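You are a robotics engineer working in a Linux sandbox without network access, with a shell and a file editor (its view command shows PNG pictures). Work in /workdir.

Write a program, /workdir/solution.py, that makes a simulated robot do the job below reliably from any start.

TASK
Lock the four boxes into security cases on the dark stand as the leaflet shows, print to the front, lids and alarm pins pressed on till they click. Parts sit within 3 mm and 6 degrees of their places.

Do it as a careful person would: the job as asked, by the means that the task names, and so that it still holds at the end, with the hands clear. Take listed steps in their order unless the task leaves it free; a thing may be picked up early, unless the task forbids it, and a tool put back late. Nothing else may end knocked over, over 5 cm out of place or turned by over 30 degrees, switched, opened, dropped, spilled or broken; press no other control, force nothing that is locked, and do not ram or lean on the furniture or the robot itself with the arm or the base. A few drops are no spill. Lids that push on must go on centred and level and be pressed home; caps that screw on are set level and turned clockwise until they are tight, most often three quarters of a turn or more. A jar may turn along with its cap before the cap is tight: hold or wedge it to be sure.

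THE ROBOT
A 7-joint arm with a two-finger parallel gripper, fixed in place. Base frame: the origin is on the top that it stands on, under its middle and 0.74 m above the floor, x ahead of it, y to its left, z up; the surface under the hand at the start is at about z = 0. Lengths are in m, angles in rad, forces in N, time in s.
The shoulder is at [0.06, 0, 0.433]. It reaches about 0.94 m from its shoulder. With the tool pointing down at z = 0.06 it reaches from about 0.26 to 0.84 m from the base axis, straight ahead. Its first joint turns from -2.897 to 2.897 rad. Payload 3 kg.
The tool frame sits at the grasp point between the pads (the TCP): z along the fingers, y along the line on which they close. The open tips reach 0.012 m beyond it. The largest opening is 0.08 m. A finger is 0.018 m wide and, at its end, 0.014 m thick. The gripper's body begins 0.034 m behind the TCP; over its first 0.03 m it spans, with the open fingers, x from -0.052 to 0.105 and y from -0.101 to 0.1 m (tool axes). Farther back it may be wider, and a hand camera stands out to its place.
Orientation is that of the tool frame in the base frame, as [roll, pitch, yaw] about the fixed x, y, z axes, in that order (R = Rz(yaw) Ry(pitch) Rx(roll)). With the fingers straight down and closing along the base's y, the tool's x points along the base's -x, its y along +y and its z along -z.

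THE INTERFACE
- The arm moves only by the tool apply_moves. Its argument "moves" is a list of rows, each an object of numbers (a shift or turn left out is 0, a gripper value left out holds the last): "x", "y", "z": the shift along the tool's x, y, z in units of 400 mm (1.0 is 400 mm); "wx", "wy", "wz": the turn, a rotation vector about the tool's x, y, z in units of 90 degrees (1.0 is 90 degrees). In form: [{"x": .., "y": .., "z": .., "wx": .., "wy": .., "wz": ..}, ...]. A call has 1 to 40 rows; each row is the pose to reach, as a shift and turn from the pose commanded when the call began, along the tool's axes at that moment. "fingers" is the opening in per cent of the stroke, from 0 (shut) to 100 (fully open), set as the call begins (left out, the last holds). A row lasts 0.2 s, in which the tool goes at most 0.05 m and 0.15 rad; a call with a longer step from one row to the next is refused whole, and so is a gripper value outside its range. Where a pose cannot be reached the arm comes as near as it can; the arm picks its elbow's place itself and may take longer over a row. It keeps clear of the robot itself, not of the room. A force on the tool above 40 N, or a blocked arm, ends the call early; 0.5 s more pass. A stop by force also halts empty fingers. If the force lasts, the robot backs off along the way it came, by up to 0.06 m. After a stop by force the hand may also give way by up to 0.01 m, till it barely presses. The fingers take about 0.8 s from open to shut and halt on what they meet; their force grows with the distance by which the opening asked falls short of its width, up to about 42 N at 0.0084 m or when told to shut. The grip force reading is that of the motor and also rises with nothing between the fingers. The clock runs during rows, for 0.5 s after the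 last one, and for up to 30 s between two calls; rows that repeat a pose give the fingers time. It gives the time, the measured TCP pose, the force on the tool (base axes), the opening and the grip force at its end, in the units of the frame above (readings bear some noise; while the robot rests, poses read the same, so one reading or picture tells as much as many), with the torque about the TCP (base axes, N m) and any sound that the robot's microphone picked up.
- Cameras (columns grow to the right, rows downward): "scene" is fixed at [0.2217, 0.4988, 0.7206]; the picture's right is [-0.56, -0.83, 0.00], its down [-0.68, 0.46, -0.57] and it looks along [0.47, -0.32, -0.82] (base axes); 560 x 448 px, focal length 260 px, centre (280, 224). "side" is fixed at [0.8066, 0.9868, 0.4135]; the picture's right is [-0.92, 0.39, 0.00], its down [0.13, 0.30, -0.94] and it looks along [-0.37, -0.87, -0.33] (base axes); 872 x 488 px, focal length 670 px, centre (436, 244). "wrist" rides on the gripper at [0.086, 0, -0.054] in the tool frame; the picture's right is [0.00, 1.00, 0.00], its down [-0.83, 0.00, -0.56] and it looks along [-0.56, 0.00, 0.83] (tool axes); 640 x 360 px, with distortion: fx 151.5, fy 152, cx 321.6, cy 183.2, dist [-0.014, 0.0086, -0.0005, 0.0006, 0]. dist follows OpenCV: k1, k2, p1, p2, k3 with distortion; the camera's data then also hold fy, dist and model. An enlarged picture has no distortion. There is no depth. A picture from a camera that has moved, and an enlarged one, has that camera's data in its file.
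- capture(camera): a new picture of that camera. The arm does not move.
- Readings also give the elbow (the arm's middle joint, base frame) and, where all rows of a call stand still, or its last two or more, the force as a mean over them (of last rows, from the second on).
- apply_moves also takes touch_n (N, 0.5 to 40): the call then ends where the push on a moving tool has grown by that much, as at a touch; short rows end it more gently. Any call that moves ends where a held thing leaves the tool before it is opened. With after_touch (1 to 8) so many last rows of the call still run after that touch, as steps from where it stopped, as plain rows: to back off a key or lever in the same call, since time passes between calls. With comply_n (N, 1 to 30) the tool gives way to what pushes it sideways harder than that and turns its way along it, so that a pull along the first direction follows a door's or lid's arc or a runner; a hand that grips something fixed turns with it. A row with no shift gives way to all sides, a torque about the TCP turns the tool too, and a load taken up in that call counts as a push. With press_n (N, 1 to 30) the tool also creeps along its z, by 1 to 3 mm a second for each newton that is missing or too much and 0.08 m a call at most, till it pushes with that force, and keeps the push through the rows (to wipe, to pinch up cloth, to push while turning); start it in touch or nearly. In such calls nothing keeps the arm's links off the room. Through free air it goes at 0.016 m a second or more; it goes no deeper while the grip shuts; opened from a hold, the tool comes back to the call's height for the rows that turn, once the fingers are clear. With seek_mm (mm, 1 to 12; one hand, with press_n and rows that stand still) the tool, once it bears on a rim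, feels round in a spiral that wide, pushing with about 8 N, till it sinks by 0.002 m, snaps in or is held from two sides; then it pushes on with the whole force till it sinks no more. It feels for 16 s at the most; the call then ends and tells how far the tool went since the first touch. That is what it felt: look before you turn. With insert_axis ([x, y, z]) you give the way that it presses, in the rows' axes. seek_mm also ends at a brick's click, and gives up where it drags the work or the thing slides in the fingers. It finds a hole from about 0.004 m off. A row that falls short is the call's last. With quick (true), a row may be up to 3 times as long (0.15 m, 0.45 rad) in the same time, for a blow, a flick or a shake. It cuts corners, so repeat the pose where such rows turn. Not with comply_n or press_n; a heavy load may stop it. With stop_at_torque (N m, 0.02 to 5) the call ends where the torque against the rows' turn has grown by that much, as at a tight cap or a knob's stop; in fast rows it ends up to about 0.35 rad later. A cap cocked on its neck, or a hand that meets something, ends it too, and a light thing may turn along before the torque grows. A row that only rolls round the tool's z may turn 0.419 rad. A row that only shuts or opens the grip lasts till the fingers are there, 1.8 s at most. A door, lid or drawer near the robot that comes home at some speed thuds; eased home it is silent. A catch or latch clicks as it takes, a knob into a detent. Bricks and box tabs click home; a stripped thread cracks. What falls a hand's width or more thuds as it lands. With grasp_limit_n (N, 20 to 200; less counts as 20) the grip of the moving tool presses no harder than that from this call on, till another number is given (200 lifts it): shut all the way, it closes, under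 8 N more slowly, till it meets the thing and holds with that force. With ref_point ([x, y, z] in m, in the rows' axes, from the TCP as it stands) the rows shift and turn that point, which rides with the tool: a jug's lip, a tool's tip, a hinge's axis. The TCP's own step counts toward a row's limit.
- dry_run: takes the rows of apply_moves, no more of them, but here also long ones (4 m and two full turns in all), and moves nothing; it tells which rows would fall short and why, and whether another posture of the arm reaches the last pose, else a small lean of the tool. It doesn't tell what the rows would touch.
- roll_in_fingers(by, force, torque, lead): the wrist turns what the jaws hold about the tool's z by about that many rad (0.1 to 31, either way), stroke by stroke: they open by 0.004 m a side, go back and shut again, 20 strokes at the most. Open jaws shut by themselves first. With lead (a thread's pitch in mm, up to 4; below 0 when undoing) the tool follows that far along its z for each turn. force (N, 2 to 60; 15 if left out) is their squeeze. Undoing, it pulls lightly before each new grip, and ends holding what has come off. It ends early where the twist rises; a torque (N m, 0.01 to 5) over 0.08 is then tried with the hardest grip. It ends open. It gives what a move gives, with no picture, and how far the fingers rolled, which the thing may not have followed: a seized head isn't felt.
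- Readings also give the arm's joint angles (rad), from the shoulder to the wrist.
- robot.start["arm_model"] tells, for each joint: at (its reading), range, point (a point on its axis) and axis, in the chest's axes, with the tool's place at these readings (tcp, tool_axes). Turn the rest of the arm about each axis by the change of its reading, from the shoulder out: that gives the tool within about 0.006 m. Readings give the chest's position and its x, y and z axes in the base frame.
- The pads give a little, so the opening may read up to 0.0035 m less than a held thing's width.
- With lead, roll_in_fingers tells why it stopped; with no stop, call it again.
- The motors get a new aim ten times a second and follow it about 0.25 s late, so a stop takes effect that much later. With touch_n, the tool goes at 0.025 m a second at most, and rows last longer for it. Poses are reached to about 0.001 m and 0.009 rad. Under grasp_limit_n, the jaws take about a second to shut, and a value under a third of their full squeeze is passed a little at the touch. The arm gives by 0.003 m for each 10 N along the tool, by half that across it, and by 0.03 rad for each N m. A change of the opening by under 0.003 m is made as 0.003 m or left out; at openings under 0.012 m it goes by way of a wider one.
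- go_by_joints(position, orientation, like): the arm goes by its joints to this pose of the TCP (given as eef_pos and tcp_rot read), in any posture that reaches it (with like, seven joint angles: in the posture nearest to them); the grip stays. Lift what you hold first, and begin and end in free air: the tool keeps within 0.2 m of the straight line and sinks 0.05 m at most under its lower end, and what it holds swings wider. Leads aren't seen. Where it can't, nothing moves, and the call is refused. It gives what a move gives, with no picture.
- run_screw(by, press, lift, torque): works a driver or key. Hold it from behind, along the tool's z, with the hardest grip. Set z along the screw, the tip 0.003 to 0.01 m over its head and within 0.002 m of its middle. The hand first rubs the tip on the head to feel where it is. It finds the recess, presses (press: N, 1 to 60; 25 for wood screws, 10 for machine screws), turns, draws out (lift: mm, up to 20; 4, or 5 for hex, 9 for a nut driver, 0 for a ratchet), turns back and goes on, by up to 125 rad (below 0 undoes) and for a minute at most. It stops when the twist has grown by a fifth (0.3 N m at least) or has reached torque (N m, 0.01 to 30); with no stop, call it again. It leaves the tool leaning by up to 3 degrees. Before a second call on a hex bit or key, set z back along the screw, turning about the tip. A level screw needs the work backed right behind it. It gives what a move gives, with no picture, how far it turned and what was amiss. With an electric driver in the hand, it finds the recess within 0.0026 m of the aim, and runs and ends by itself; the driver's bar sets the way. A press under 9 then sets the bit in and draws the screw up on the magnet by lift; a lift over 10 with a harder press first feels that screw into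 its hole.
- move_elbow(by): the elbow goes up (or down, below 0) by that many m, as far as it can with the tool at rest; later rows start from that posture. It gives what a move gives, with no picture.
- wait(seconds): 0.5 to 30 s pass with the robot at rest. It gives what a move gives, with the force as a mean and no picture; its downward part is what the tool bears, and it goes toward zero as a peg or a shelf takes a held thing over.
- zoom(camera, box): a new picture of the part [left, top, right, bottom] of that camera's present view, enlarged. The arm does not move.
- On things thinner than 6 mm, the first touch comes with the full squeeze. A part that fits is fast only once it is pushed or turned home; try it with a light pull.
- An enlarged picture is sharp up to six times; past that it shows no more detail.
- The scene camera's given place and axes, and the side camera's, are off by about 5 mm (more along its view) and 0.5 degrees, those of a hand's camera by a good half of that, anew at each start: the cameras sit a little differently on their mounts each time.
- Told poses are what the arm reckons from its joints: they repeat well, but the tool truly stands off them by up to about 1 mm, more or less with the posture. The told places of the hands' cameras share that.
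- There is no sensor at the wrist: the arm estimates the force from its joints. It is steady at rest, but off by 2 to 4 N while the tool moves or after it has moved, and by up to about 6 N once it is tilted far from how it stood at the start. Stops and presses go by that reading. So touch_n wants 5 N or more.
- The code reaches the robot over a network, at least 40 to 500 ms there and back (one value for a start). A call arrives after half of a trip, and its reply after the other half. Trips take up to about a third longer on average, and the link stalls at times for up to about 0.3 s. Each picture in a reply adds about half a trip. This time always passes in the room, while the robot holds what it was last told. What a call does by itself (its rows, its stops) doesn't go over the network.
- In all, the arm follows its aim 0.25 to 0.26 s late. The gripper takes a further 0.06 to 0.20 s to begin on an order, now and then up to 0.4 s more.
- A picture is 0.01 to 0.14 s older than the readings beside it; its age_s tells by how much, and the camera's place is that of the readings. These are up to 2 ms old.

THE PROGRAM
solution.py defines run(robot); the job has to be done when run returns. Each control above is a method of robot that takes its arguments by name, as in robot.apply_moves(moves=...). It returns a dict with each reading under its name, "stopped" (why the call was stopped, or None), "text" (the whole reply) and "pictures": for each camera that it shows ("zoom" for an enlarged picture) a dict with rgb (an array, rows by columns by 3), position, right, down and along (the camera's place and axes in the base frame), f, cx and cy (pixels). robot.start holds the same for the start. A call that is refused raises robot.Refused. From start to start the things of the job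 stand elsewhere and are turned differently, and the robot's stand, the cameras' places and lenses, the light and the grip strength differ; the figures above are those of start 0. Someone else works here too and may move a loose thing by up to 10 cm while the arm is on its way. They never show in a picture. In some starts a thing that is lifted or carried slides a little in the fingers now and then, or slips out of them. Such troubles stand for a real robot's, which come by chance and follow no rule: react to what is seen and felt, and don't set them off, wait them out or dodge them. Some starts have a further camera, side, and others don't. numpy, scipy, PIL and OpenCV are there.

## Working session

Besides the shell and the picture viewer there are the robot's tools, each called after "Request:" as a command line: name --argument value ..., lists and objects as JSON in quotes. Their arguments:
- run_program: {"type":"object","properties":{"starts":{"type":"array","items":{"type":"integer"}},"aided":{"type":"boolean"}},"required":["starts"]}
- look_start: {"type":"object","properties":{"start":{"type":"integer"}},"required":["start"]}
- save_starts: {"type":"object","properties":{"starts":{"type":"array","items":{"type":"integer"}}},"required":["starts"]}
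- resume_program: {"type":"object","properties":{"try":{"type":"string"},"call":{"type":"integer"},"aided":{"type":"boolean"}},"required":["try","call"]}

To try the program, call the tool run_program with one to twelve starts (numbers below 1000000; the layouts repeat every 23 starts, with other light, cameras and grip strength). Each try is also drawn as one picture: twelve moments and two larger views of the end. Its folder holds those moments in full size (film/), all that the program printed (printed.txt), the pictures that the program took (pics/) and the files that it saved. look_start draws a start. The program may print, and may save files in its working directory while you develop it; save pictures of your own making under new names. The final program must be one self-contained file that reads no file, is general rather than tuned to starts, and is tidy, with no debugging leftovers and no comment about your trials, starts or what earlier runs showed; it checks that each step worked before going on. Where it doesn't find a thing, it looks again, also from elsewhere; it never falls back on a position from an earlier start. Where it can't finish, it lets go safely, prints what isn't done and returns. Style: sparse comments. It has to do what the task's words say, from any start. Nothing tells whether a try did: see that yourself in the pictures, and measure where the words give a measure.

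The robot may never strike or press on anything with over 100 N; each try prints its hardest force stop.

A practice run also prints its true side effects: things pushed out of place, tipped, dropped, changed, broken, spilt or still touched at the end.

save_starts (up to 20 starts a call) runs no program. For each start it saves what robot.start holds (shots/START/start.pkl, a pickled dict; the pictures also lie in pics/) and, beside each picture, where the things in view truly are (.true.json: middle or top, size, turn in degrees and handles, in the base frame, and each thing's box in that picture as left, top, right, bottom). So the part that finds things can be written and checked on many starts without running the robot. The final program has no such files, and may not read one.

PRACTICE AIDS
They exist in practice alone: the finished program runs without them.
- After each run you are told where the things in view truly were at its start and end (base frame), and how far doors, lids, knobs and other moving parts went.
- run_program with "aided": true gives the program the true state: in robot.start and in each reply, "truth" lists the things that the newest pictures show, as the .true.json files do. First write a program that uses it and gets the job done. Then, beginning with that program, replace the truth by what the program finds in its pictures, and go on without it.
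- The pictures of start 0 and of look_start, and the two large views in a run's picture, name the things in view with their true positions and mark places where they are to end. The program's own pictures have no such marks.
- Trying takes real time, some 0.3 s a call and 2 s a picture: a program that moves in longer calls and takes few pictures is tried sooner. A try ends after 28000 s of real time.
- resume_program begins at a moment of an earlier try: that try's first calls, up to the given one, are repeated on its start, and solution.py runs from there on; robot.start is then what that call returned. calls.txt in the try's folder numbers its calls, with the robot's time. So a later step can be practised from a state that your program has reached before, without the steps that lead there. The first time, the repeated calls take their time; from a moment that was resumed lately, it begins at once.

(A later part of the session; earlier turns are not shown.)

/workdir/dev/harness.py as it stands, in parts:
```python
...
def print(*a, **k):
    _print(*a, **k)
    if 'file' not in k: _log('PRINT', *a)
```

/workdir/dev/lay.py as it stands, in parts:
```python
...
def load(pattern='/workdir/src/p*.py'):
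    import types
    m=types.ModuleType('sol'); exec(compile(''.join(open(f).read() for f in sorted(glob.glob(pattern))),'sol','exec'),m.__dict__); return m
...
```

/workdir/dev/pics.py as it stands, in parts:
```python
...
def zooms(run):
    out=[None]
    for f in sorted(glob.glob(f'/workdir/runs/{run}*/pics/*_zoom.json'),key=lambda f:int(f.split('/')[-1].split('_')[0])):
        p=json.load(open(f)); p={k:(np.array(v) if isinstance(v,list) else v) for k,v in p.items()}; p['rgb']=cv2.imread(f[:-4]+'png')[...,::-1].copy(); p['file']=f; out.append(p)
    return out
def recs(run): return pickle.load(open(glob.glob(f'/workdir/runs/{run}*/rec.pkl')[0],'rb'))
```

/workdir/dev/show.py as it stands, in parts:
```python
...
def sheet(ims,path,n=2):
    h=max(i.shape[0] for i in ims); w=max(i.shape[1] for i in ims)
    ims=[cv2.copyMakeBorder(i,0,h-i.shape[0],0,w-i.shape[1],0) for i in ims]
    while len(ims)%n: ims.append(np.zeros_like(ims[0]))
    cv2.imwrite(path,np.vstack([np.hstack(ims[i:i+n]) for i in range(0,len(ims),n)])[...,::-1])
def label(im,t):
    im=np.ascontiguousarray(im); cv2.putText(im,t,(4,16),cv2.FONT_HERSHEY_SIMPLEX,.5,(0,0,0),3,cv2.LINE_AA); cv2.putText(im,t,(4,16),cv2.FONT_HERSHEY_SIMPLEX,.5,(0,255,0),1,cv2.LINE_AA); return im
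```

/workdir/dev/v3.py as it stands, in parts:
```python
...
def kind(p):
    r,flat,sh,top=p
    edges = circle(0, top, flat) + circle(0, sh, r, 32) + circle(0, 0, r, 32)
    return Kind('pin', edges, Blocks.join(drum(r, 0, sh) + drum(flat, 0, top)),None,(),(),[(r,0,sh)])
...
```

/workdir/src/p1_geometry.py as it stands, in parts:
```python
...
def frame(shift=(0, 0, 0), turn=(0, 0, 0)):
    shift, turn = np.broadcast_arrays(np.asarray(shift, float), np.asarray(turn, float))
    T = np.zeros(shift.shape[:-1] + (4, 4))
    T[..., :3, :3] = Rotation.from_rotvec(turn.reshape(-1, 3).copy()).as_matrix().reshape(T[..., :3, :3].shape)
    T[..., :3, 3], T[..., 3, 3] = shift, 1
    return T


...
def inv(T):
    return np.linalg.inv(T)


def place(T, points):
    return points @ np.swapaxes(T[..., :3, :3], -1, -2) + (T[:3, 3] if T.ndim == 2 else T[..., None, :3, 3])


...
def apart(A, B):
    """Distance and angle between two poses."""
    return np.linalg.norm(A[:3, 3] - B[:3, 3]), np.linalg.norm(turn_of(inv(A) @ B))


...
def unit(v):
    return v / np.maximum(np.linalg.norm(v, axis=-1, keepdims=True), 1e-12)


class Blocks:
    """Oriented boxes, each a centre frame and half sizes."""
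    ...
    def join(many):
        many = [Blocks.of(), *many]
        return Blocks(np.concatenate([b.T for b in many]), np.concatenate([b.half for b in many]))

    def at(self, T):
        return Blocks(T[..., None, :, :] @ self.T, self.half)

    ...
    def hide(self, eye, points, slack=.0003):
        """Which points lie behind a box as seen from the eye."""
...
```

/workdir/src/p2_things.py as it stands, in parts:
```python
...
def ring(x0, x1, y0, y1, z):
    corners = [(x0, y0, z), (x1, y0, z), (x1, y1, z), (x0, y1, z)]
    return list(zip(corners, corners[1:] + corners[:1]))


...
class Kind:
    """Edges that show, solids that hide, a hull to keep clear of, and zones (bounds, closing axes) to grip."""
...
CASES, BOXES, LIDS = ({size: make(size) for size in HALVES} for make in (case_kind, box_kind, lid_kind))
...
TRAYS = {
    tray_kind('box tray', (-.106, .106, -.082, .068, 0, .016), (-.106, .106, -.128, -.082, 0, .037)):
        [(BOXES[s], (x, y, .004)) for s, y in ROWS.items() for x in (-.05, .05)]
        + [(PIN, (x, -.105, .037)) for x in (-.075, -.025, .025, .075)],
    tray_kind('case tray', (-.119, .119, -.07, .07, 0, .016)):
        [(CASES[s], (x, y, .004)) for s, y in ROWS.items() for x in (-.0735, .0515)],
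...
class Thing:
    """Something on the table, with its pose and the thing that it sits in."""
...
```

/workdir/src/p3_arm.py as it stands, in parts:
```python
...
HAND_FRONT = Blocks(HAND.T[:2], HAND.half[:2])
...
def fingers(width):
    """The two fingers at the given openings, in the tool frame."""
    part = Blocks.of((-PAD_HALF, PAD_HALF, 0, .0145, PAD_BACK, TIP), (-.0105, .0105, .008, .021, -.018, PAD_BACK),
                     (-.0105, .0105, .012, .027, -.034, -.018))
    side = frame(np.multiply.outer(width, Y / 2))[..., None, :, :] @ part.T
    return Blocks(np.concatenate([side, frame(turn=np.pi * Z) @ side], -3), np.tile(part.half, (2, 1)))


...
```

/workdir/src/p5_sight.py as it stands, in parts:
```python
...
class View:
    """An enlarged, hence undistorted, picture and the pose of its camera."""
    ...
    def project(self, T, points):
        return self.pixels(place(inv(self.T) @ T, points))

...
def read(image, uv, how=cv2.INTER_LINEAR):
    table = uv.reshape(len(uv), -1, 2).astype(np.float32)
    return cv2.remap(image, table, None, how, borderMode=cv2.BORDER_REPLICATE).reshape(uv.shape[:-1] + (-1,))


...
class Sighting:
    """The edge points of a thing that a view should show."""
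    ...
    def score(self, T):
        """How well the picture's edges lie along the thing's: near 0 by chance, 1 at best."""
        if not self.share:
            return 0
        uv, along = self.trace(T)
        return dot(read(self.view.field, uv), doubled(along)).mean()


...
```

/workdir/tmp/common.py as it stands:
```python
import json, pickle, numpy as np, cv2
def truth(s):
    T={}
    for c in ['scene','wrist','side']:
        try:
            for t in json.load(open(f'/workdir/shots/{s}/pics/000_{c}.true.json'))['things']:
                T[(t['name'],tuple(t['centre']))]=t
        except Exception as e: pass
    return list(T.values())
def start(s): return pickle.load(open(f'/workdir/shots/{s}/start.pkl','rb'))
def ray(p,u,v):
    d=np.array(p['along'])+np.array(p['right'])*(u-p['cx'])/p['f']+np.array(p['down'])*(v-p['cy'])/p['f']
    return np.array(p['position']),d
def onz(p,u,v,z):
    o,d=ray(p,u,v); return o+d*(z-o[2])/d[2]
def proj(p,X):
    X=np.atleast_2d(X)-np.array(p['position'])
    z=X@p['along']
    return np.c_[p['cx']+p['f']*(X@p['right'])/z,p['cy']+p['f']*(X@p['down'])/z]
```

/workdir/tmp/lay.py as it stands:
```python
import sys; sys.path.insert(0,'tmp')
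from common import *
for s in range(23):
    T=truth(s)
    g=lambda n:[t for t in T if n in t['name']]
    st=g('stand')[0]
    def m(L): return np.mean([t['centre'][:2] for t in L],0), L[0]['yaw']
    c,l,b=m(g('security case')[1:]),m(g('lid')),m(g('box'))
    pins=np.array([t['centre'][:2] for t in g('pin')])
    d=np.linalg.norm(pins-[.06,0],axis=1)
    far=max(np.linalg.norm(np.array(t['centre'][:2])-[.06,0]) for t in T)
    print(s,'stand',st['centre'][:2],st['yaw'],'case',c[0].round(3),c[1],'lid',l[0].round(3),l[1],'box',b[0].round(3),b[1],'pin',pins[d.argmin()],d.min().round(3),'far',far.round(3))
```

```bash
cd /workdir; cat src/p8_job.py; for f in harness main drops st dsheet pics show lay view fake; do echo "#### $f"; cat dev/$f.py; done; cat dev/build.sh dev/fakes.sh
```

```text
# ---------------------------------------------------------------- the job

HOVER, LIFT = .04, .07
ORDER = (CASES['wide'], CASES['tall'], BOXES['tall'], BOXES['wide'], LIDS['wide'], LIDS['tall'], PIN)


class Step:
    """Where a part is to go: its pose in its seat, how deep it goes in, and whether it is pressed till it clicks."""

    def __init__(self, kind, seat, spot, depth=0, press=False):
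        self.kind, self.seat, self.spot, self.depth, self.press = kind, seat, spot, depth, press
        # The fingers do not fit into a case, so a box slides the last of its way.
        self.slide = .0225 if kind in BOXES.values() and depth else 0
        self.entry = depth - self.slide

    def home(self):
        return self.seat.T @ self.spot

    def release(self):
        return raised(self.home(), self.slide)


class Plan:
    """The cheapest grip for taking a part to a step, given the ratings of all grips at both ends."""

    def __init__(self, part, step, grips, take, put):
        total = grips.cost + take[0] + put[0] + .1 * np.fmax(np.abs(take[2] - put[2]).max(1) - 1.5, 0)
        g = total.argmin()
        self.part, self.step, self.cost, self.width, self.opening = part, step, total[g], grips.width[g], grips.opening[g]
        self.grip, self.q_take, self.q_put = inv(part.T) @ take[1][g], take[2][g], put[2][g]
        self.tightness = put[0][g] if np.isfinite(self.cost) else -1
        self.spin = inv(step.release()) @ put[1][g] @ inv(self.grip)


class Job:
    def __init__(self, robot):
        self.arm = Arm(robot)
        self.scene, self.load = Scene(robot, self.arm), None
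        self.grips = {kind: Grips(kind) for kind in ORDER}

    def plans(self, parts, steps, most):
        grips = self.grips[steps[0].kind]
        takes = [grips.rate(p.T, LIFT, self.scene.room(p), most) for p in parts]
        puts = [grips.rate(s.release(), max(s.entry + .025, HOVER), self.scene.room(), most) for s in steps]
        return [[Plan(p, s, grips, take, put) for p, take in zip(parts, takes)] for s, put in zip(steps, puts)]

    def loose(self, kind):
        return [t for t in self.scene.things if t.kind is kind and not t.fitted and not t.lost]

    def choose(self, steps):
        """Shares out the parts among these like steps, and gives the plan for the tightest place, which comes first."""
        parts = self.loose(steps[0].kind)
        if not parts:
            raise Trouble(f'no {steps[0].kind.name} is found')
        for most in (.4, 1.4, np.inf):
            table = self.plans(parts, steps, most)
            best = min(([row[k] for row, k in zip(table, order)] for order in itertools.permutations(range(len(parts)))),
                       key=lambda plans: sum(min(p.cost, 100) ** 2 for p in plans))
            if max(p.cost for p in best) < most + .4:
                break
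        plan = max(best, key=lambda p: p.tightness)
        if not np.isfinite(plan.cost):
            raise Trouble(f'no grip for the {steps[0].kind.name}')
        return plan

    def pick(self, plan):
        arm, scene, part = self.arm, self.scene, plan.part
        arm.travel(part.T @ plan.grip, plan.q_take, HOVER, scene.room())
        if apart(arm.T, part.T @ plan.grip)[0] > HOVER + .05:
            arm.glide(raised(part.T @ plan.grip, HOVER + .02), plan.opening)
        if not scene.find(scene.look_at(part), part):
            raise Trouble(f'the {part.kind.name} is not where it was')
        tool = part.T @ plan.grip
        arm.glide(raised(tool, .02), plan.opening)
        if abs(arm.width - plan.opening) > .003:
            arm.grip(plan.opening)
        if not arm.feel(tool, .005, 9):
            raise Trouble(f'the fingers met something at the {part.kind.name}')
        arm.grip(0)
        if not -.004 < arm.width - plan.width < .003:
            raise Trouble(f'the {part.kind.name} is not in the fingers')
        self.origin = Step(part.kind, part.seat, inv(part.seat.T) @ part.T)
        self.load, self.held, arm.least_width = part, inv(plan.grip), plan.width - .006

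    def put(self, plan):
        arm, scene, part, step = self.arm, self.scene, plan.part, plan.step
        entry, tool = step.entry, step.release() @ plan.spin @ plan.grip
        arm.travel(tool, plan.q_put, entry + .02, scene.room(part), part.kind.hull.at(self.held))
        if apart(arm.T, tool)[0] > entry + .045:
            arm.glide(raised(tool, entry + .025))
        part.T, part.seat = arm.T @ self.held, None
        view = scene.look(np.concatenate([place(part.T, part.kind.edges), place(step.home(), part.kind.edges)]), .02)
        if not scene.find(view, part, HELD, arm.T):
            raise Trouble('the part is not seen in the fingers')
        if not scene.align(view, step.seat.root()):
            raise Trouble(f'the {step.seat.kind.name} is not where it was')
        if step.seat.kind.zones:
            scene.find(view, step.seat, SEATED)
        self.held = inv(arm.T) @ part.T
        tool = step.release() @ plan.spin @ inv(self.held)
        arm.glide(raised(tool, entry + .004))
        if not arm.feel(raised(tool, max(entry - .004, -.001)), .002, 8) and step.depth:
            raise Trouble('it does not go in')
        if step.press:
            clicks = arm.clicks
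            for d in (-.006, -.003, -.0015, 0, .0015, .003, .0045, .006, .0075, .009):
                if -d < entry - .002:
                    arm.follow(steady(arm.aim, raised(tool, -d), .003))
                if arm.clicks > clicks and d > .002:
                    break
            arm.follow([tool])
        elif step.depth:
            arm.feel(tool, .005, 10)
        arm.grip(plan.opening)
        part.T, part.seat, part.fitted, self.load = step.home(), step.seat, bool(step.depth), None
        arm.rise(HOVER)
        view = scene.look_at(part)
        if step.slide:
            scene.find(view, step.seat, SEATED)
        scene.find(view, part, (.003, .003, .006, .02, .02, .05))

    def make_way(self, blockers, steps):
        """Sets aside, on the emptied side of the case tray, the lids that the blockers would leave no room to take."""
        scene, kind = self.scene, steps[0].kind
        spots = [Step(kind, scene.trays['case tray'], frame((x, -.035, .016 + PLUG), yaw * Z))
                 for x in (.1, .04, -.02, -.08) for yaw in (np.pi / 2, -np.pi / 2)]

        def later(lid, T, most):
            things, ghost = scene.things, Thing(kind, T)
            scene.things = [t for t in things if t is not lid and t.kind is not blockers[0].kind] + [Thing(b.kind, b.home()) for b in blockers]
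            cost = max(row[0].cost for row in self.plans([ghost], steps, most))
            scene.things = things
            return cost

        def aside(lid):
            free = [s for s in spots if kind.hull.at(s.home()).gap(scene.room(lid, s.seat)) > .005]
            for most in (.6, np.inf):
                for plan in sorted((row[0] for row in self.plans([lid], free, most)), key=lambda p: p.cost):
                    if plan.cost < most and later(lid, plan.step.home(), most) < most:
                        return plan
            raise Trouble('no place to set the lid aside')

        return next((aside(lid) for lid in self.loose(kind) if lid.seat is not spots[0].seat and later(lid, lid.T, .8) > .8), None)

    def steps(self, kind):
        """The places for the parts of a kind, as far as their seats are there."""
        def seats(kinds):
            return [(size, t) for size in kinds for t in self.scene.things if t.kind is kinds[size] and t.fitted]

        if kind is PIN:
            return [Step(kind, lid, frame((HALVES[size][0] + HOLE_OUT, 0, CAP)), SHANK, True) for size, lid in seats(LIDS)]
        size = kind.name.split()[0]
        if kind is CASES[size]:
            return [Step(kind, self.scene.stand, frame((x, ROWS[size], POCKET_FLOOR)), STAND_TOP - POCKET_FLOOR) for x in COLUMNS]
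        height, cases = HALVES[size][2], [case for _, case in seats({size: CASES[size]})]
        if kind is BOXES[size]:
            return [Step(kind, case, frame(FLOOR * Z), height - FLOOR) for case in cases]
        return [Step(kind, case, frame(height * Z), PLUG, True) for case in cases]

    def open_steps(self, kind):
        placed = [t.T for t in self.scene.things if t.kind is kind and t.fitted]
        return [s for s in self.steps(kind) if all(apart(T, s.home())[0] > .03 for T in placed)]

    def advance(self):
        """Does the next step; false when there is none left."""
        steps = next(filter(None, map(self.open_steps, ORDER)), None)
        if not steps:
            return False
        tall = CASES['tall']
        plan = steps[0].kind is tall and self.make_way(self.steps(tall), self.steps(LIDS['wide'])) or self.choose(steps)
        self.pick(plan)
        self.put(plan)
        return True

    def recover(self):
        if self.load and self.arm.width > self.arm.least_width:
            raise Trouble('still holding')
        if self.load:
            self.load.T, self.load.seat, self.load = self.origin.home(), self.origin.seat, None
        self.arm.grip(STROKE * .7)
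        self.scene.review()
        if any(t.lost for t in self.scene.things):
            raise Trouble('lost')

    def work(self):
        for _ in range(6):
            try:
                while self.advance():
                    pass
                return
            except Trouble as trouble:
                print(trouble)
                self.recover()
#### harness


# ======== development harness
import pickle as _pk, time as _time
_LOG = open('log.txt', 'w'); _REC = []; _Z = [0]
np.set_printoptions(suppress=True, linewidth=200)
def _log(*a):
    print(*a, file=_LOG); _LOG.flush()
def _d(A, B):
    D = inv(A) @ B
    return np.r_[D[:3, 3] * 1e3, turn_of(D) * 1e3].round(1)
def _w(A, B):
    return np.r_[(B - A)[:3, 3] * 1e3, turn_of(B @ inv(A)) * 1e3].round(1)
class _Robot:
    def __init__(s, r): s.r = r; s.start = r.start; s.Refused = r.Refused; s.n = 0; s.last = r.start; s.truth = r.start.get('truth')
    def __getattr__(s, name):
        def call(**kw):
            s.n += 1
            try: rep = getattr(s.r, name)(**kw)
            except s.r.Refused as e:
                _log(f'  #{s.n} {name} REFUSED', e); raise
            if name == 'zoom':
                _Z[0] += 1; s.truth = rep.get('truth')
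                rep['pictures']['zoom']['index'] = _Z[0]
            elif 'time_s' in rep:
                s.last = rep
                extra = [l for l in rep['text'].split('\n') if l.split(':')[0] not in ('time_s', 'eef_pos', 'tcp_rot', 'wrist_force', 'ft_torque', 'grip_width', 'gripper_force', 'joint angles', 'elbow', 'chest position', 'chest axes', 'mean force', 'stopped') and not l.startswith('joints allow')]
                if extra or rep['stopped']: _log(f'  #{s.n} EXTRA', rep['stopped'], extra)
            return rep
        return call
_follow, _swing, _locate, _vinit = Arm.follow, Arm.swing, locate, View.__init__
def _f(self, poses, opening=None, **o):
    ok = None
    try:
        ok = _follow(self, poses, opening, **o)
        return ok
    finally:
        _log(f'  #{self.robot.n} t{self.robot.last["time_s"]:.0f} n{len(poses)} z{poses[-1][2,3]*1e3:.1f}', '' if opening is None else f'o{opening*1e3:.0f}', '' if ok else 'FAIL', _w(poses[-1], self.T), 'F', self.force.round(0), f'w{self.width*1e3:.1f}', *o.values())
def _s(self, q):
    try: _swing(self, q)
    finally: _log(f'  #{self.robot.n} t{self.robot.last["time_s"]:.0f} swing', (self.T[:3,3]*1e3).round(), q.round(1), 'dq', np.abs(q - self.q).max().round(2), f'w{self.width*1e3:.1f}')
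def _vi(self, picture, correction):
    _vinit(self, picture, correction); self.index = picture.get('index'); self.correction = correction
def locate(view, kind, T, spread, hiders, pivot=None):
    R, score = _locate(view, kind, T, spread, hiders, pivot)
    P = T if pivot is None else pivot
    _log(f'  see[{view.index}] {kind.name} {score:.2f}', _d(P, R @ inv(T) @ P), f'f{view.f:.0f}', (R[:3, 3]*1e3).round(1), round(np.degrees(yaw_of(R)), 1))
    _REC.append(dict(index=view.index, correction=view.correction, kind=kind.name, T=T, R=R, score=score, spread=spread, hiders=(hiders.T, hiders.half), pivot=pivot, edges=kind.edges, solids=(kind.solids.T, kind.solids.half), rounds=kind.rounds))
    return R, score
Arm.follow, Arm.swing, View.__init__ = _f, _s, _vi
def _wrap(cls, name, fmt):
    old = getattr(cls, name)
    def new(self, *a, **k):
        t0 = _time.process_time(); _log(f'{name}', fmt(self, *a, **k)); r = old(self, *a, **k); dt = _time.process_time() - t0
        if dt > 2: _log(f'  ({name} cpu {dt:.1f})')
        return r
    setattr(cls, name, new)
_wrap(Job, 'pick', lambda s, p: f'{p.part.kind.name} cost {p.cost:.2f} tcp {(p.grip[:3, 3] * 1e3).round()} x {p.grip[:3, 0].round(2)}' + ('' if p.step.depth else ' ASIDE'))
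_wrap(Job, 'put', lambda s, *a: '')
_wrap(Scene, 'review', lambda s, *a: '')
_KINDS = {k.name: k for k in [*ORDER, STAND, LEAFLET, *TRAYS]}
_STATES = {}
def _state(job):
    sc = job.scene
    return dict(things=[(t.kind.name, t.T.tolist(), sc.things.index(t.seat) if t.seat else None, {k: v for k, v in vars(t).items() if isinstance(v, (bool, int))}) for t in sc.things], correction=sc.correction.tolist(), mount=sc.mount.tolist())
def _restore(job, st):
    sc = job.scene; sc.things = [Thing(_KINDS[n], np.array(T)) for n, T, _, _ in st['things']]
    for t, (_, _, k, flags) in zip(sc.things, st['things']):
        t.seat = None if k is None else sc.things[k]; vars(t).update(flags)
    sc.correction, sc.mount = np.array(st['correction']), np.array(st['mount'])
    sc.stand, sc.leaflet = sc.things[:2]; sc.trays = {t.kind.name: t for t in sc.things if t.kind in TRAYS}
_advance = Job.advance
def _adv(self):
    _STATES[self.arm.robot.n] = _state(self); _log(f'== advance after call {self.arm.robot.n}')
    return _advance(self)
Job.advance = _adv
_print = print
def print(*a, **k):
    _print(*a, **k)
    if 'file' not in k: _log('PRINT', *a)
#### main
def run(robot):
    robot = _Robot(robot); job = Job(robot)
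    try:
        job.scene.survey(); _log('correction', _d(np.eye(4), job.scene.correction))
        job.work(); print('done')
    except Trouble as e:
        print('TROUBLE', e)
        if _FAKE: raise
    finally:
        _pk.dump(_REC, open('rec.pkl', 'wb')); _pk.dump(_STATES, open('states.pkl', 'wb'))
import os as _os
_FAKE = _os.getcwd().startswith('/tmp/fk')
#### drops
def run(robot):
    robot = _Robot(robot); job = Job(robot); sc, arm = job.scene, job.arm
    rng = np.random.default_rng(int(abs(robot.start['eef_pos'][0]) * 1e5)); DROPS = []
    sc.survey()
    st = sc.stand.T
    areas = [(-.07, 0), (.06, 0), (.22, .15), (-.22, .14), (0, -.11), (.3, .15), (-.32, .14), (-.28, 0), (.25, -.02), (0, .15), (-.13, -.11), (.13, -.11)]
    kinds = [CASES['tall'], CASES['wide'], BOXES['tall'], BOXES['wide'], LIDS['wide'], LIDS['tall'], PIN]
    order = [kinds[i] for i in rng.permutation(7)] + [kinds[i] for i in rng.permutation(7)][:4]
    for kind, ai in zip(order, rng.permutation(len(areas))):
        try:
            G = job.grips[kind]; best = None
            for p in job.loose(kind):
                take = G.rate(p.T, LIFT, sc.room(p), 1.)
                pl = Plan(p, Step(kind, p.seat, inv(p.seat.T) @ p.T), G, take, take)
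                if best is None or pl.cost < best.cost: best = pl
            if not np.isfinite(best.cost): continue
            job.pick(best); part = best.part
            c = place(st, np.array([*areas[ai], 0.]))
            try:
                opts = []
                for _ in range(60):
                    Tp = frame(turn=rng.uniform(0, 6.3) * Z) @ frame(turn=rng.choice([.2, .5, .8, 1.1]) * unit(np.r_[rng.normal(size=2), 0])) @ frame(turn=yaw_of(part.T) * Z)
                    Tp[:3, 3] = c + rng.uniform(.07, .14) * Z - Tp[:3, :3] @ kind.hull.T[0, :3, 3]
                    opts.append(Tp @ best.grip)
                opts = np.array(opts); room = sc.room(part)
                cost, q = best_posture(opts[:, None], room)
                ok = np.where((cost < .5) & (Blocks.join([HAND, fingers(.08), kind.hull.at(job.held)]).at(opts).gap(room) > .02) & (opts[:, 2, 2] < -.45))[0]
                k = ok[0] if len(ok) else cost.argmin()
                arm.travel(opts[k], q[k, 0], 0, room, kind.hull.at(job.held))
            except Trouble as e: print('carry', e)
            T = arm.T @ job.held; part.lost, part.seat = True, None
            arm.grip(STROKE); arm.rise(.08)
            c = T[:3, 3] * (1, 1, 0); zone = Blocks.of((-.12, .12, -.12, .12, 0, .13)).at(frame(c))
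            eyes, idx, hid = [], [], []
            pts = c + np.array([(x, y, .02) for x in (-.1, 0, .1) for y in (-.1, 0, .1)])
            for _ in range(3):
                eyes.append(sc.go_and_see(pts, Blocks.join([sc.room(), zone]), eyes)); v = sc.look(pts, .04); idx.append(v.index); hid.append((arm.T, arm.width))
            DROPS.append(dict(kind=kind.name, T=T, idx=idx, hands=hid, state=_state(job), truth=robot.truth))
            sc.add(Kind('junk', [], [(-.06, .06, -.06, .06, 0, .09)]), frame(c)).junk = True
        except Trouble as e:
            print('skip', e); arm.grip(STROKE); arm.rise(.08)
    _pk.dump(DROPS, open('drops.pkl', 'wb')); _pk.dump(_REC, open('rec.pkl', 'wb'))
#### st
from lay import *
import pickle,types
def job_from(m,st):
    job=object.__new__(m.Job); sc=job.scene=object.__new__(m.Scene); job.grips={k:m.Grips(k) for k in m.ORDER}
    K={k.name:k for k in [*m.ORDER,m.STAND,m.LEAFLET,*m.TRAYS]}
    sc.things=[m.Thing(K[n],np.array(T)) for n,T,_,_ in st['things']]
    for t,(_,_,k,f) in zip(sc.things,st['things']): t.seat=None if k is None else sc.things[k]; vars(t).update(f)
    sc.correction,sc.mount=np.array(st['correction']),np.array(st['mount']); sc.stand,sc.leaflet=sc.things[:2]; sc.trays={t.kind.name:t for t in sc.things if t.kind in m.TRAYS}
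    return job
#### dsheet
from lay import *; from pics import *; from show import *
import pickle
ims=[]
for run in sys.argv[1:]:
    D=pickle.load(open(glob.glob(f'/workdir/runs/{run}/drops.pkl')[0],'rb')); Zs=zooms(run)
    for k,d in enumerate(D):
        ims.append(label(cv2.resize(Zs[d['idx'][0]]['rgb'],None,fx=.75,fy=.75,interpolation=cv2.INTER_AREA),f"{run[4:]} {k} {d['kind']} f{Zs[d['idx'][0]]['f']:.0f}"))
sheet(ims,'/workdir/tmp/a.png',4)
#### pics
import json,glob,pickle,numpy as np,cv2
def zooms(run):
    out=[None]
    for f in sorted(glob.glob(f'/workdir/runs/{run}*/pics/*_zoom.json'),key=lambda f:int(f.split('/')[-1].split('_')[0])):
        p=json.load(open(f)); p={k:(np.array(v) if isinstance(v,list) else v) for k,v in p.items()}; p['rgb']=cv2.imread(f[:-4]+'png')[...,::-1].copy(); p['file']=f; out.append(p)
    return out
def recs(run): return pickle.load(open(glob.glob(f'/workdir/runs/{run}*/rec.pkl')[0],'rb'))
#### show
import numpy as np, cv2
def overlay(m,view,items,hiders=None,S=2,crop=None,gam=.6):
    im=cv2.resize((255*(view.rgb/255.)**gam).astype(np.uint8),None,fx=S,fy=S,interpolation=cv2.INTER_CUBIC)
    for it in items:
        kind,T=it[:2]; h=it[2] if len(it)>2 else (hiders or m.Blocks.of())
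        s=m.Sighting(view,kind,T,h)
        for u in (view.project(T,s.points)+.5)*S-.5:
            cv2.circle(im,tuple(int(a*16) for a in u),14,(255,255,0),-1,cv2.LINE_AA,4)
    return im
def sheet(ims,path,n=2):
    h=max(i.shape[0] for i in ims); w=max(i.shape[1] for i in ims)
    ims=[cv2.copyMakeBorder(i,0,h-i.shape[0],0,w-i.shape[1],0) for i in ims]
    while len(ims)%n: ims.append(np.zeros_like(ims[0]))
    cv2.imwrite(path,np.vstack([np.hstack(ims[i:i+n]) for i in range(0,len(ims),n)])[...,::-1])
def label(im,t):
    im=np.ascontiguousarray(im); cv2.putText(im,t,(4,16),cv2.FONT_HERSHEY_SIMPLEX,.5,(0,0,0),3,cv2.LINE_AA); cv2.putText(im,t,(4,16),cv2.FONT_HERSHEY_SIMPLEX,.5,(0,255,0),1,cv2.LINE_AA); return im
#### lay
import sys,glob; sys.path.insert(0,'/workdir/tmp')
from common import truth,start
import numpy as np
def load(pattern='/workdir/src/p*.py'):
    import types
    m=types.ModuleType('sol'); exec(compile(''.join(open(f).read() for f in sorted(glob.glob(pattern))),'sol','exec'),m.__dict__); return m
def layout(m,s):
    T=truth(s); g=lambda n:[t for t in T if n in t['name']]
    def F(L):
        c=np.mean([t['centre'] for t in L],0); c[2]=0
        return m.frame(c,np.radians(L[0]['yaw'])*m.Z)
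    out={'stand':F(g('stand')),'case tray':F([t for t in g('security case') if 'stand' not in t['name']]),'lid tray':F(g('lid')),'box tray':F(g('box'))}
    return out
#### view
"""view.py RUN index...  : the program's zooms with its fits"""
from lay import *; from pics import *; from show import *
m=load(); KINDS={k.name:k for k in [*m.CASES.values(),*m.BOXES.values(),*m.LIDS.values(),m.PIN,m.STAND,m.LEAFLET,*m.TRAYS]}
Zs=zooms(sys.argv[1]); R=recs(sys.argv[1]); ims=[]
for a in sys.argv[2:]:
    i=int(a.rstrip('r')); rs=[r for r in R if r['index']==i]
    v=m.View(Zs[i],rs[0]['correction'] if rs else np.eye(4))
    ims.append(label(overlay(m,v,[] if a[-1]=='r' else [(m.Kind('',r['edges'],m.Blocks(*r['solids']),rounds=r['rounds']),r['R'],m.Blocks(*r['hiders'])) for r in rs if r['score']>float(__import__('os').environ.get('TH',0))][-12:],S=1),f'{i} '+' '.join(f"{r['kind']} {r['score']:.2f}" for r in rs[-3:])))
sheet(ims,'/workdir/tmp/a.png',2)
#### fake
"""kinematic stand-in for the robot, to catch exceptions and try the planner: no vision"""
import sys,time; sys.path.insert(0,'/workdir/dev')
from lay import *
import os
D=f'/tmp/fk{os.getpid()}'; os.makedirs(D,exist_ok=True); os.chdir(D)
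import types
def go(s):
    m=types.ModuleType('sol'); exec(compile(open('/workdir/solution.py').read(),'/workdir/solution.py','exec'),m.__dict__)
    Rot=m.Rotation
    class R:
        class Refused(Exception): pass
        def __init__(r):
            r.start=dict(start(s)); r.start['truth']=truth(s); r.q=np.array(r.start['joint angles']); r.T=m.forward(r.q)[0]; r.w=.08; r.t=0; r.last_open=.08
        def rep(r,text=''): return dict(eef_pos=r.T[:3,3],tcp_rot=Rot.from_matrix(r.T[:3,:3]).as_euler('xyz'),wrist_force=np.zeros(3),grip_width=r.w,stopped=None,text=text or 'time_s: 0',time_s=r.t,**{'joint angles':r.q})
        def apply_moves(r,moves,fingers=None,**k):
            assert 1<=len(moves)<=40
            T0=r.T; P=T0
            for mv in moves:
                T=T0@m.frame([mv[a]*.4 for a in 'xyz'],[mv['w'+a]*np.pi/2 for a in 'xyz']); d,a=m.apart(P,T); assert d<.05 and a<.15,(d,a); P=T
                q=m.track(T,r.q)
                if q is None or np.abs(q-r.q).max()>.6: print('   unreachable row',T[:3,3].round(3)); break
                r.q,r.T=q,T; r.t+=.2
            r.t+=.8
            if fingers is not None:
                r.w=fingers*.0008 if fingers else r.hold(); r.last_open=r.w
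            return r.rep()
        def hold(r): return r.last_open-.012 if r.last_open<.0799 else .072
        def go_by_joints(r,position,orientation,like):
            r.t+=1.2+np.abs(r.q-like).max()*1.3; r.q=np.array(like); r.T=m.forward(r.q)[0]; return r.rep()
        def zoom(r,camera,box):
            r.t+=.6; p=dict(r.start['pictures']['wrist']); p['rgb']=p['rgb'][:20,:20]; return dict(pictures=dict(zoom=p),text='')
    m._locate=lambda view,kind,T,*a:(T,1); m.Scene.calibrate=lambda *a:True
    LL=layout(m,s); LL['leaflet']=LL['lid tray']@m.frame((.1,.075,0))
    def seek(self,root,*a): self.shift(root,LL[root.kind.name]); return 1
    m.Scene.seek=seek
    m.View.__init__.__globals__['edge_field']=lambda im:(im[...,:2],1)
    r=R(); t0=time.time()
    try: m.run(r); out='ok'
    except m.Trouble as e: out='TROUBLE '+str(e)
    L=open('log.txt').read().split('\n'); open(f'/tmp/fk/log{s}.txt','w').write('\n'.join(L))
    print(s,out,'robot s',round(r.t),'cpu',round(time.time()-t0),'swings',sum('swing' in l for l in L),' '.join(l.split('cost ')[1].split()[0]+'A'*('ASIDE' in l) for l in L if 'cost ' in l),flush=True)
for s in map(int,sys.argv[1:]): go(s)
#!/bin/bash
# build.sh final | dev [extra files]
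cd /workdir
if [ "$1" = final ]; then cat src/p*.py > solution.py; else shift; cat src/p*.py dev/harness.py "$@" > solution.py; fi
python3 -c "import ast;ast.parse(open('solution.py').read())" && wc -l solution.py
#!/bin/bash
export OMP_NUM_THREADS=1 OPENBLAS_NUM_THREADS=1
cd /workdir; echo "$@" | tr ' ' '\n' | xargs -P2 -n1 timeout 280 python3 dev/fake.py 2>&1 | grep -v '^done\|^TROUBLE'
```

```bash
cd /workdir; ls runs; cat > /tmp/x.py <<'E'
import sys; sys.path.insert(0,'/workdir/dev')
from lay import *; import pickle
for run in ['009_start5','009_start6','009_start8','009_start10']:
    D=pickle.load(open(glob.glob(f'/workdir/runs/{run}/drops.pkl')[0],'rb'))
    print(run,len(D),[d['kind'] for d in D])
D=pickle.load(open('/workdir/runs/009_start5/drops.pkl','rb'))
print(D[2]['T'].round(3)); 
for t in D[2]['truth']: print(t)
E
python3 /tmp/x.py | cut -c1-330; cd dev; python3 dsheet.py 009_start5 009_start8
```

```text
003_start0
004_start22
005_start3
006_start0
007_start0
007_start1
007_start7
008_start1
008_start13
008_start2
008_start3
008_start7
008_start9
009_start10
009_start5
009_start6
009_start8
009_start5 9 ['tall box', 'wide case', 'tall lid', 'wide box', 'tall case', 'wide lid', 'wide lid', 'tall box', 'tall lid']
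009_start6 1 ['tall box']
009_start8 9 ['tall case', 'wide box', 'wide case', 'pin', 'wide lid', 'tall lid', 'tall box', 'tall case', 'wide case']
009_start10 7 ['tall box', 'tall case', 'wide box', 'pin', 'pin', 'tall box', 'wide box']
[[-0.74  -0.299  0.603  0.295]
 [ 0.601 -0.698  0.391 -0.085]
 [ 0.304  0.651  0.696  0.09 ]
 [ 0.     0.     0.     1.   ]]
{'name': 'security case stand', 'centre': [0.427, -0.194, 0.013], 'size': [0.26, 0.15, 0.026], 'yaw': 179.0, 'tilt': 0, 'foot_top_z': [0.0, 0.026]}
{'name': 'tall security case', 'centre': [0.766, -0.3, 0.055], 'size': [0.072, 0.04, 0.102], 'yaw': 180.0, 'tilt': 0, 'foot_top_z': [0.004, 0.106]}
{'name': 'face serum box', 'centre': [0.706, -0.411, 0.016], 'size': [0.041, 0.031, 0.089], 'yaw': -11.0, 'tilt': 90, 'foot_top_z': [0.0, 0.031]}
{'name': 'tall security case', 'centre': [0.64, -0.3, 0.055], 'size': [0.072, 0.04, 0.102], 'yaw': 179.0, 'tilt': 0, 'foot_top_z': [0.004, 0.106]}
{'name': 'face serum box', 'centre': [0.095, -0.325, 0.049], 'size': [0.041, 0.031, 0.089], 'yaw': 180.0, 'tilt': 0, 'foot_top_z': [0.004, 0.093]}
{'name': 'wide security case', 'centre': [0.766, -0.221, 0.039], 'size': [0.104, 0.034, 0.07], 'yaw': 179.0, 'tilt': 0, 'foot_top_z': [0.004, 0.074]}
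{'name': 'whitening strips box', 'centre': [0.195, -0.245, 0.033], 'size': [0.073, 0.025, 0.057], 'yaw': 180.0, 'tilt': 0, 'foot_top_z': [0.004, 0.061]}
{'name': 'wide security case', 'centre': [0.185, -0.11, 0.042], 'size': [0.104, 0.034, 0.07], 'yaw': 87.0, 'tilt': 65, 'foot_top_z': [-0.02, 0.104]}
{'name': 'whitening strips box', 'centre': [0.095, -0.245, 0.033], 'size': [0.073, 0.025, 0.057], 'yaw': 180.0, 'tilt': 0, 'foot_top_z': [0.004, 0.061]}
{'name': 'short case lid', 'centre': [0.344, -0.064, 0.011], 'size': [0.072, 0.04, 0.021], 'yaw': 4.0, 'tilt': 0, 'foot_top_z': [0.0, 0.021]}
{'name': 'alarm pin', 'centre': [0.07, -0.18, 0.03], 'size': [0.019, 0.019, 0.047], 'yaw': 180.0, 'tilt': 0, 'foot_top_z': [0.006, 0.053]}
{'name': 'short case lid', 'centre': [0.376, -0.433, 0.016], 'size': [0.072, 0.04, 0.021], 'yaw': -175.0, 'tilt': 0, 'foot_top_z': [0.005, 0.026]}
{'name': 'alarm pin', 'centre': [0.12, -0.18, 0.03], 'size': [0.019, 0.019, 0.047], 'yaw': 180.0, 'tilt': 0, 'foot_top_z': [0.006, 0.053]}
{'name': 'long case lid', 'centre': [0.494, -0.343, 0.016], 'size': [0.104, 0.034, 0.021], 'yaw': -175.0, 'tilt': 0, 'foot_top_z': [0.005, 0.026]}
{'name': 'alarm pin', 'centre': [0.171, -0.181, 0.03], 'size': [0.019, 0.019, 0.047], 'yaw': 179.0, 'tilt': 0, 'foot_top_z': [0.006, 0.053]}
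{'name': 'long case lid', 'centre': [0.369, -0.354, 0.016], 'size': [0.104, 0.034, 0.021], 'yaw': -175.0, 'tilt': 0, 'foot_top_z': [0.005, 0.026]}
```

View /workdir/tmp/a.png

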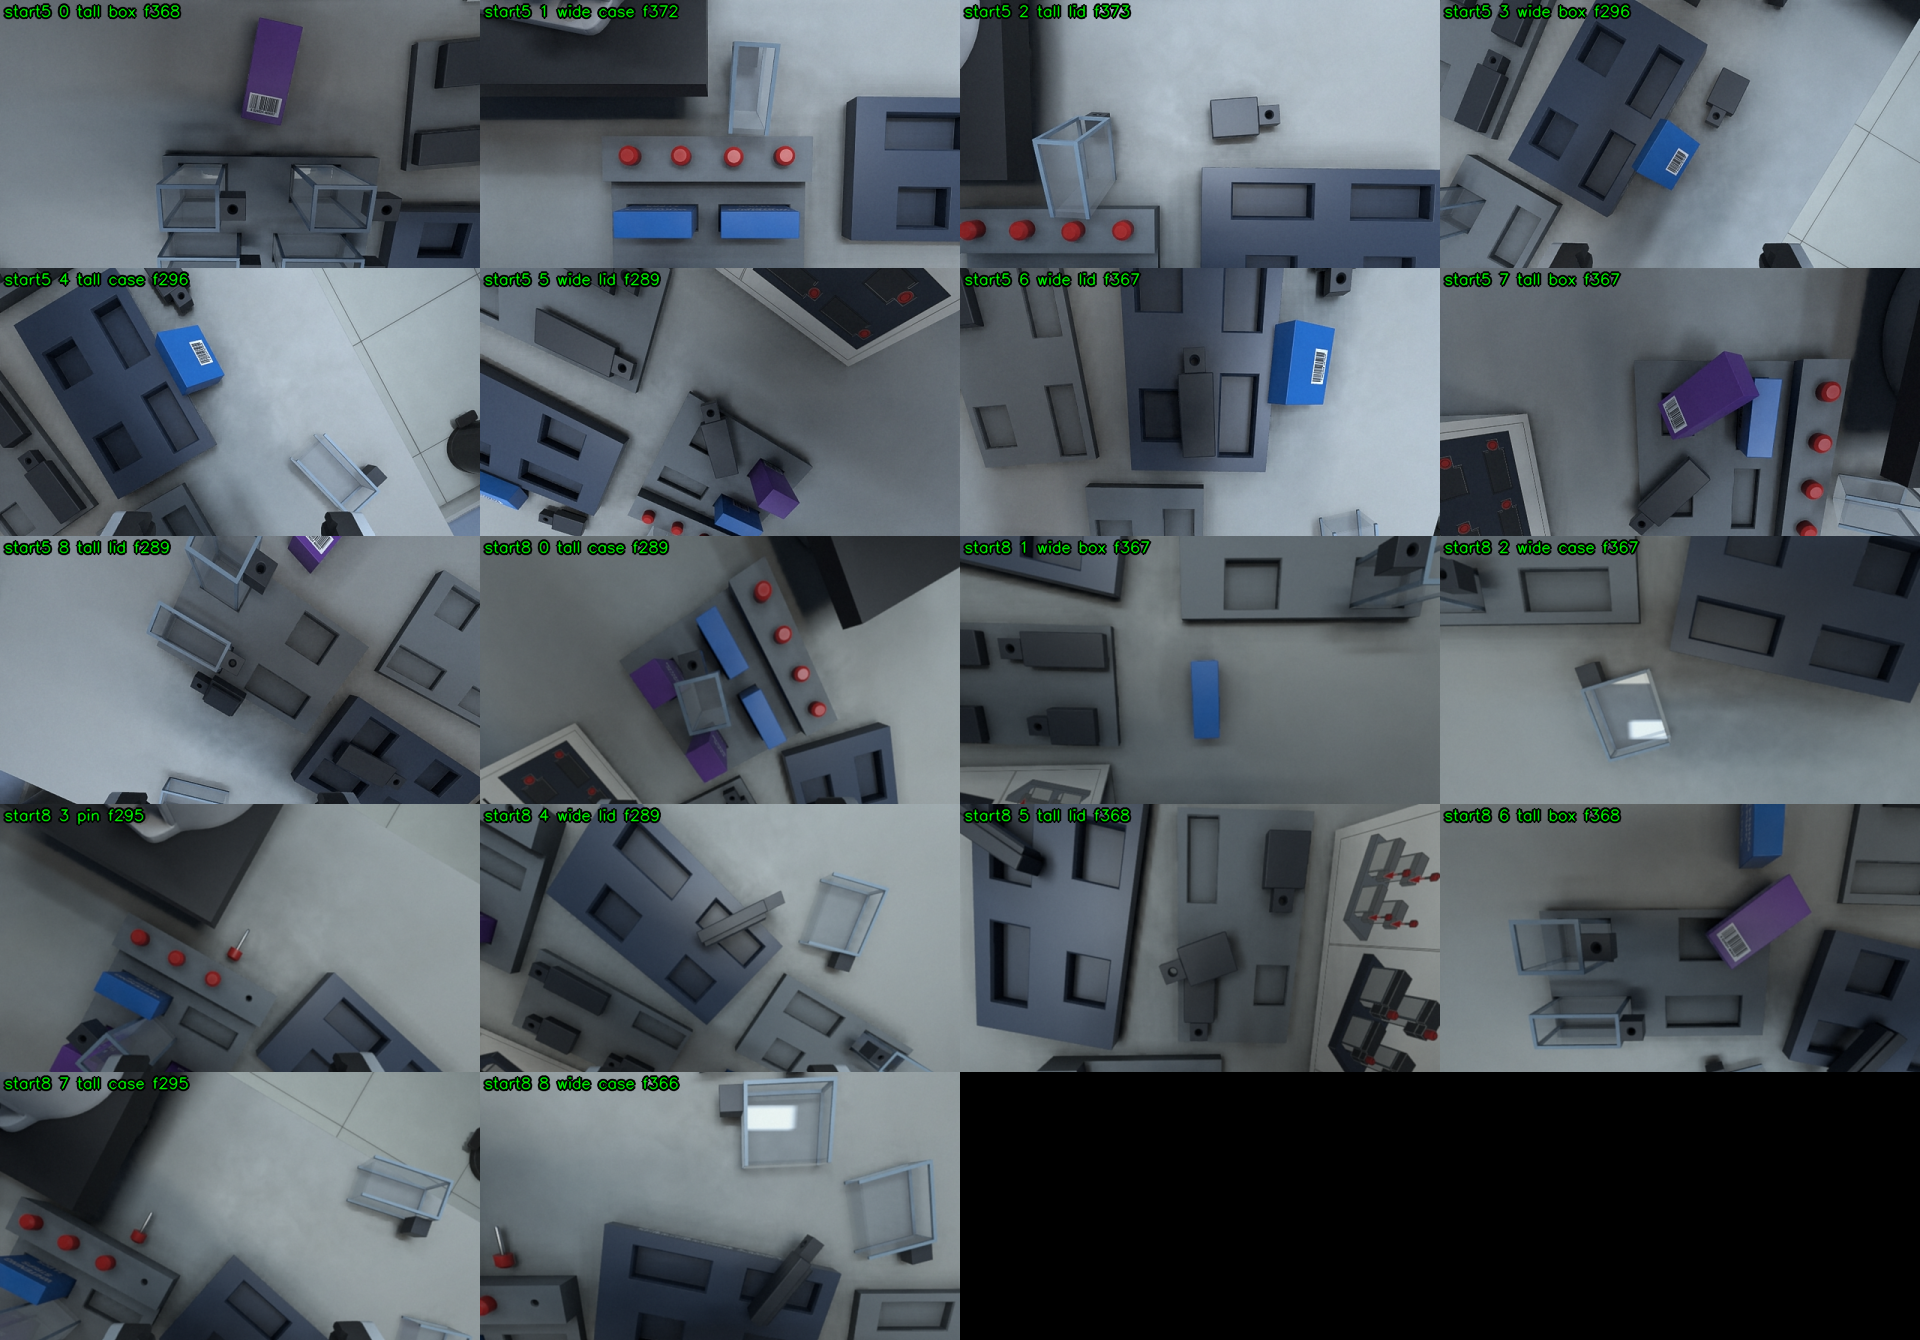

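```bash
cd /workdir/dev; cat > dd.py <<'E'
from lay import *; from pics import *; from show import *
import pickle,types
RUNS=['009_start5','009_start6','009_start8','009_start10']
def scene_from(m,st):
    sc=object.__new__(m.Scene)
    K={k.name:k for k in [*m.ORDER,m.STAND,m.LEAFLET,*m.TRAYS]}
    K['junk']=m.Kind('junk',[],[(0,0,0,0,0,0)])
    sc.things=[m.Thing(K[n],np.array(T)) for n,T,_,_ in st['things']]
    for t,(_,_,k,f) in zip(sc.things,st['things']): t.seat=None if k is None else sc.things[k]; vars(t).update(f)
    sc.things=[t for t in sc.things if t.kind.name!='junk']
    sc.correction,sc.mount=np.array(st['correction']),np.array(st['mount']); sc.stand,sc.leaflet=sc.things[:2]; sc.trays={t.kind.name:t for t in sc.things if t.kind in m.TRAYS}
    sc.K=K
    return sc
def drops(m,runs=RUNS):
    for run in runs:
        D=pickle.load(open(f'/workdir/runs/{run}/drops.pkl','rb')); Zs=zooms(run)
        for k,d in enumerate(D):
            yield run,k,d,Zs
def views_of(m,d,Zs,sc):
    out=[]
    for i,(T,w) in zip(d['idx'],d['hands']):
        v=m.View(Zs[i],sc.correction); v.hand=m.Blocks.join([m.fingers(w).at(T),m.HAND_FRONT.at(T)]); out.append(v)
    sc.arm=types.SimpleNamespace(T=T,width=w)
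    return out
E
cat > pk.py <<'E'
from dd import *
m=load(); acc={}
for run,k,d,Zs in drops(m):
    sc=scene_from(m,d['state']); vs=views_of(m,d,Zs,sc)
    for tray in sc.trays.values():
        top=tray.kind.edges[0,0,2]
        for part,spot in m.TRAYS[tray.kind]:
            if part is m.PIN: continue
            P=tray.T@m.frame(spot)
            if any(not t.lost and t.kind is part and m.apart(t.T,P)[0]<.02 for t in sc.things): continue
            a,b=part.hull.half[0,:2]
            for v in vs:
                for side in range(4):
                    sco=[]
                    for dl in np.arange(-.004,.0061,.0005):
                        e=m.ring(spot[0]-a-dl,spot[0]+a+dl,spot[1]-b-dl,spot[1]+b+dl,top)[side]
                        s=m.Sighting(v,m.Kind('',[e],[]),tray.T,m.Blocks.join([v.hand]+[t.kind.solids.at(t.T) for t in sc.things if not t.lost and t is not tray]))
                        sco.append(s.score(tray.T) if s.share else np.nan)
                    if not np.isnan(sco).any(): acc.setdefault((part.name,side),[]).append(sco)
np.set_printoptions(linewidth=200)
print(' '*18,np.arange(-4,6.1,.5))
for k in sorted(acc): print(k,len(acc[k]),(np.mean(acc[k],0)*100).round().astype(int))
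E
python3 pk.py
```

```text
                   [-4.  -3.5 -3.  -2.5 -2.  -1.5 -1.  -0.5  0.   0.5  1.   1.5  2.   2.5  3.   3.5  4.   4.5  5.   5.5  6. ]
('tall case', 0) 3 [21 24 27 32 39 47 54 57 57 57 58 62 76 84 86 83 73 57 30  9  1]
('tall case', 2) 3 [31 36 42 46 50 50 51 54 59 66 74 78 78 70 58 45 34 29 26 20 11]
('tall lid', 0) 1 [91 95 95 94 91 80 58 28  9  1  0  0  1  1  1  1  3  4  5  7  9]
('tall lid', 2) 1 [65 65 62 67 73 79 81 83 84 85 85 81 71 52 29 12  6  8 14 24 31]
('wide box', 0) 16 [76 76 76 75 75 76 77 78 79 80 80 80 78 76 71 61 45 29 19 15 14]
('wide box', 2) 13 [32 30 28 27 25 24 23 21 20 21 25 32 40 46 49 50 47 44 42 39 34]
('wide case', 0) 19 [56 58 61 64 68 73 77 81 84 86 87 88 87 83 76 65 51 36 25 17 13]
('wide case', 2) 18 [41 42 43 46 49 52 54 55 56 59 64 70 77 81 83 83 78 71 61 51 43]
('wide lid', 0) 13 [61 65 69 72 74 73 67 57 48 41 34 27 22 21 23 27 34 41 46 52 58]
('wide lid', 2) 12 [71 73 75 78 81 84 84 79 73 65 56 46 36 27 20 14 11  8  6  4  3]
```

```bash
cd /workdir/dev; cat > bx.py <<'E'
from dd import *
m=load(); out=[]
for run in ['008_start1','008_start7','008_start9','008_start13','008_start2','008_start3']:
    Zs=zooms(run); R=recs(run)
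    for size in ('tall','wide'):
        kind=m.BOXES[size]; a,b,h=kind.hull.half[0]*(1,1,2)
        for sgn in (-1,1):
            best=None
            for r in R:
                if r['kind']!=kind.name or r['score']<.6 or r['index'] is None: continue
                v=m.View(Zs[r['index']],r['correction']); eye=m.place(m.inv(r['R']),v.T[:3,3])-(0,sgn*b,h/2)
                q=sgn*m.unit(eye)[1]*v.f/np.linalg.norm(eye)
                u,w=np.meshgrid(np.arange(-a,a,.0004),np.arange(h,0,-.0004)); P=np.stack([-sgn*u,sgn*(b+.0002)+0*u,w],-1)
                q*=1-m.Blocks(*r['hiders']).hide(v.T[:3,3],m.place(r['R'],P[::10,::10].reshape(-1,3))).mean()
                if best is None or q>best[0]: best=(q,m.read(v.rgb,v.project(r['R'],P.reshape(-1,3)).reshape(P.shape[:2]+(2,))))
            if best and best[0]>0: out.append(label((255*(best[1]/255)**.7).astype(np.uint8),f'{run[9:]} {sgn} {best[0]:.0f}'))
sheet(out,'/workdir/tmp/a.png',8)
E
python3 bx.py
```

```text
(no output)
```

View /workdir/tmp/a.png

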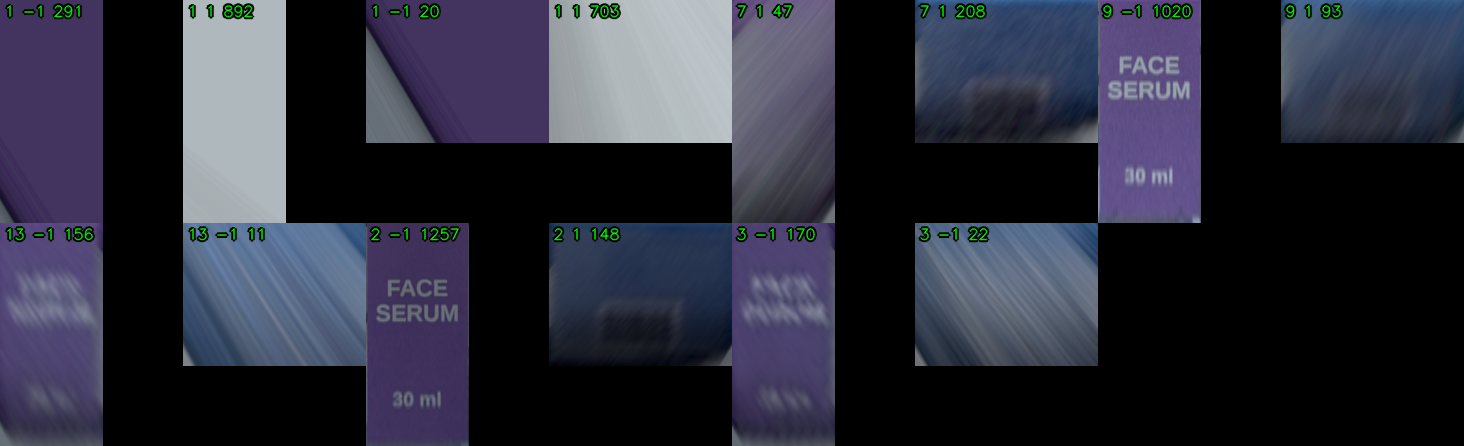

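```bash
cd /workdir; for r in 008_start1 008_start9 009_start5; do ls runs/$r/pics | wc -l; ls runs/$r/pics | head -4 | tr '\n' ' '; ls runs/$r/pics | tail -2 | tr '\n' ' '; grep -o 'see\[[0-9]*\]' runs/$r/log.txt | tail -1; done; ls runs/008_start1*
```

```text
132
000_scene.json 000_scene.png 000_side.json 000_side.png 401_zoom.json 401_zoom.png see[63]
86
000_scene.json 000_scene.png 000_side.json 000_side.png 206_zoom.json 206_zoom.png see[40]
98
000_scene.json 000_scene.png 000_side.json 000_side.png 178_zoom.json 178_zoom.png see[43]
runs/008_start1:
calls.txt
film
film.png
log.txt
pics
printed.txt
rec.pkl
solution.py
states.pkl

runs/008_start13:
calls.txt
film
film.png
log.txt
pics
printed.txt
rec.pkl
solution.py
states.pkl
```

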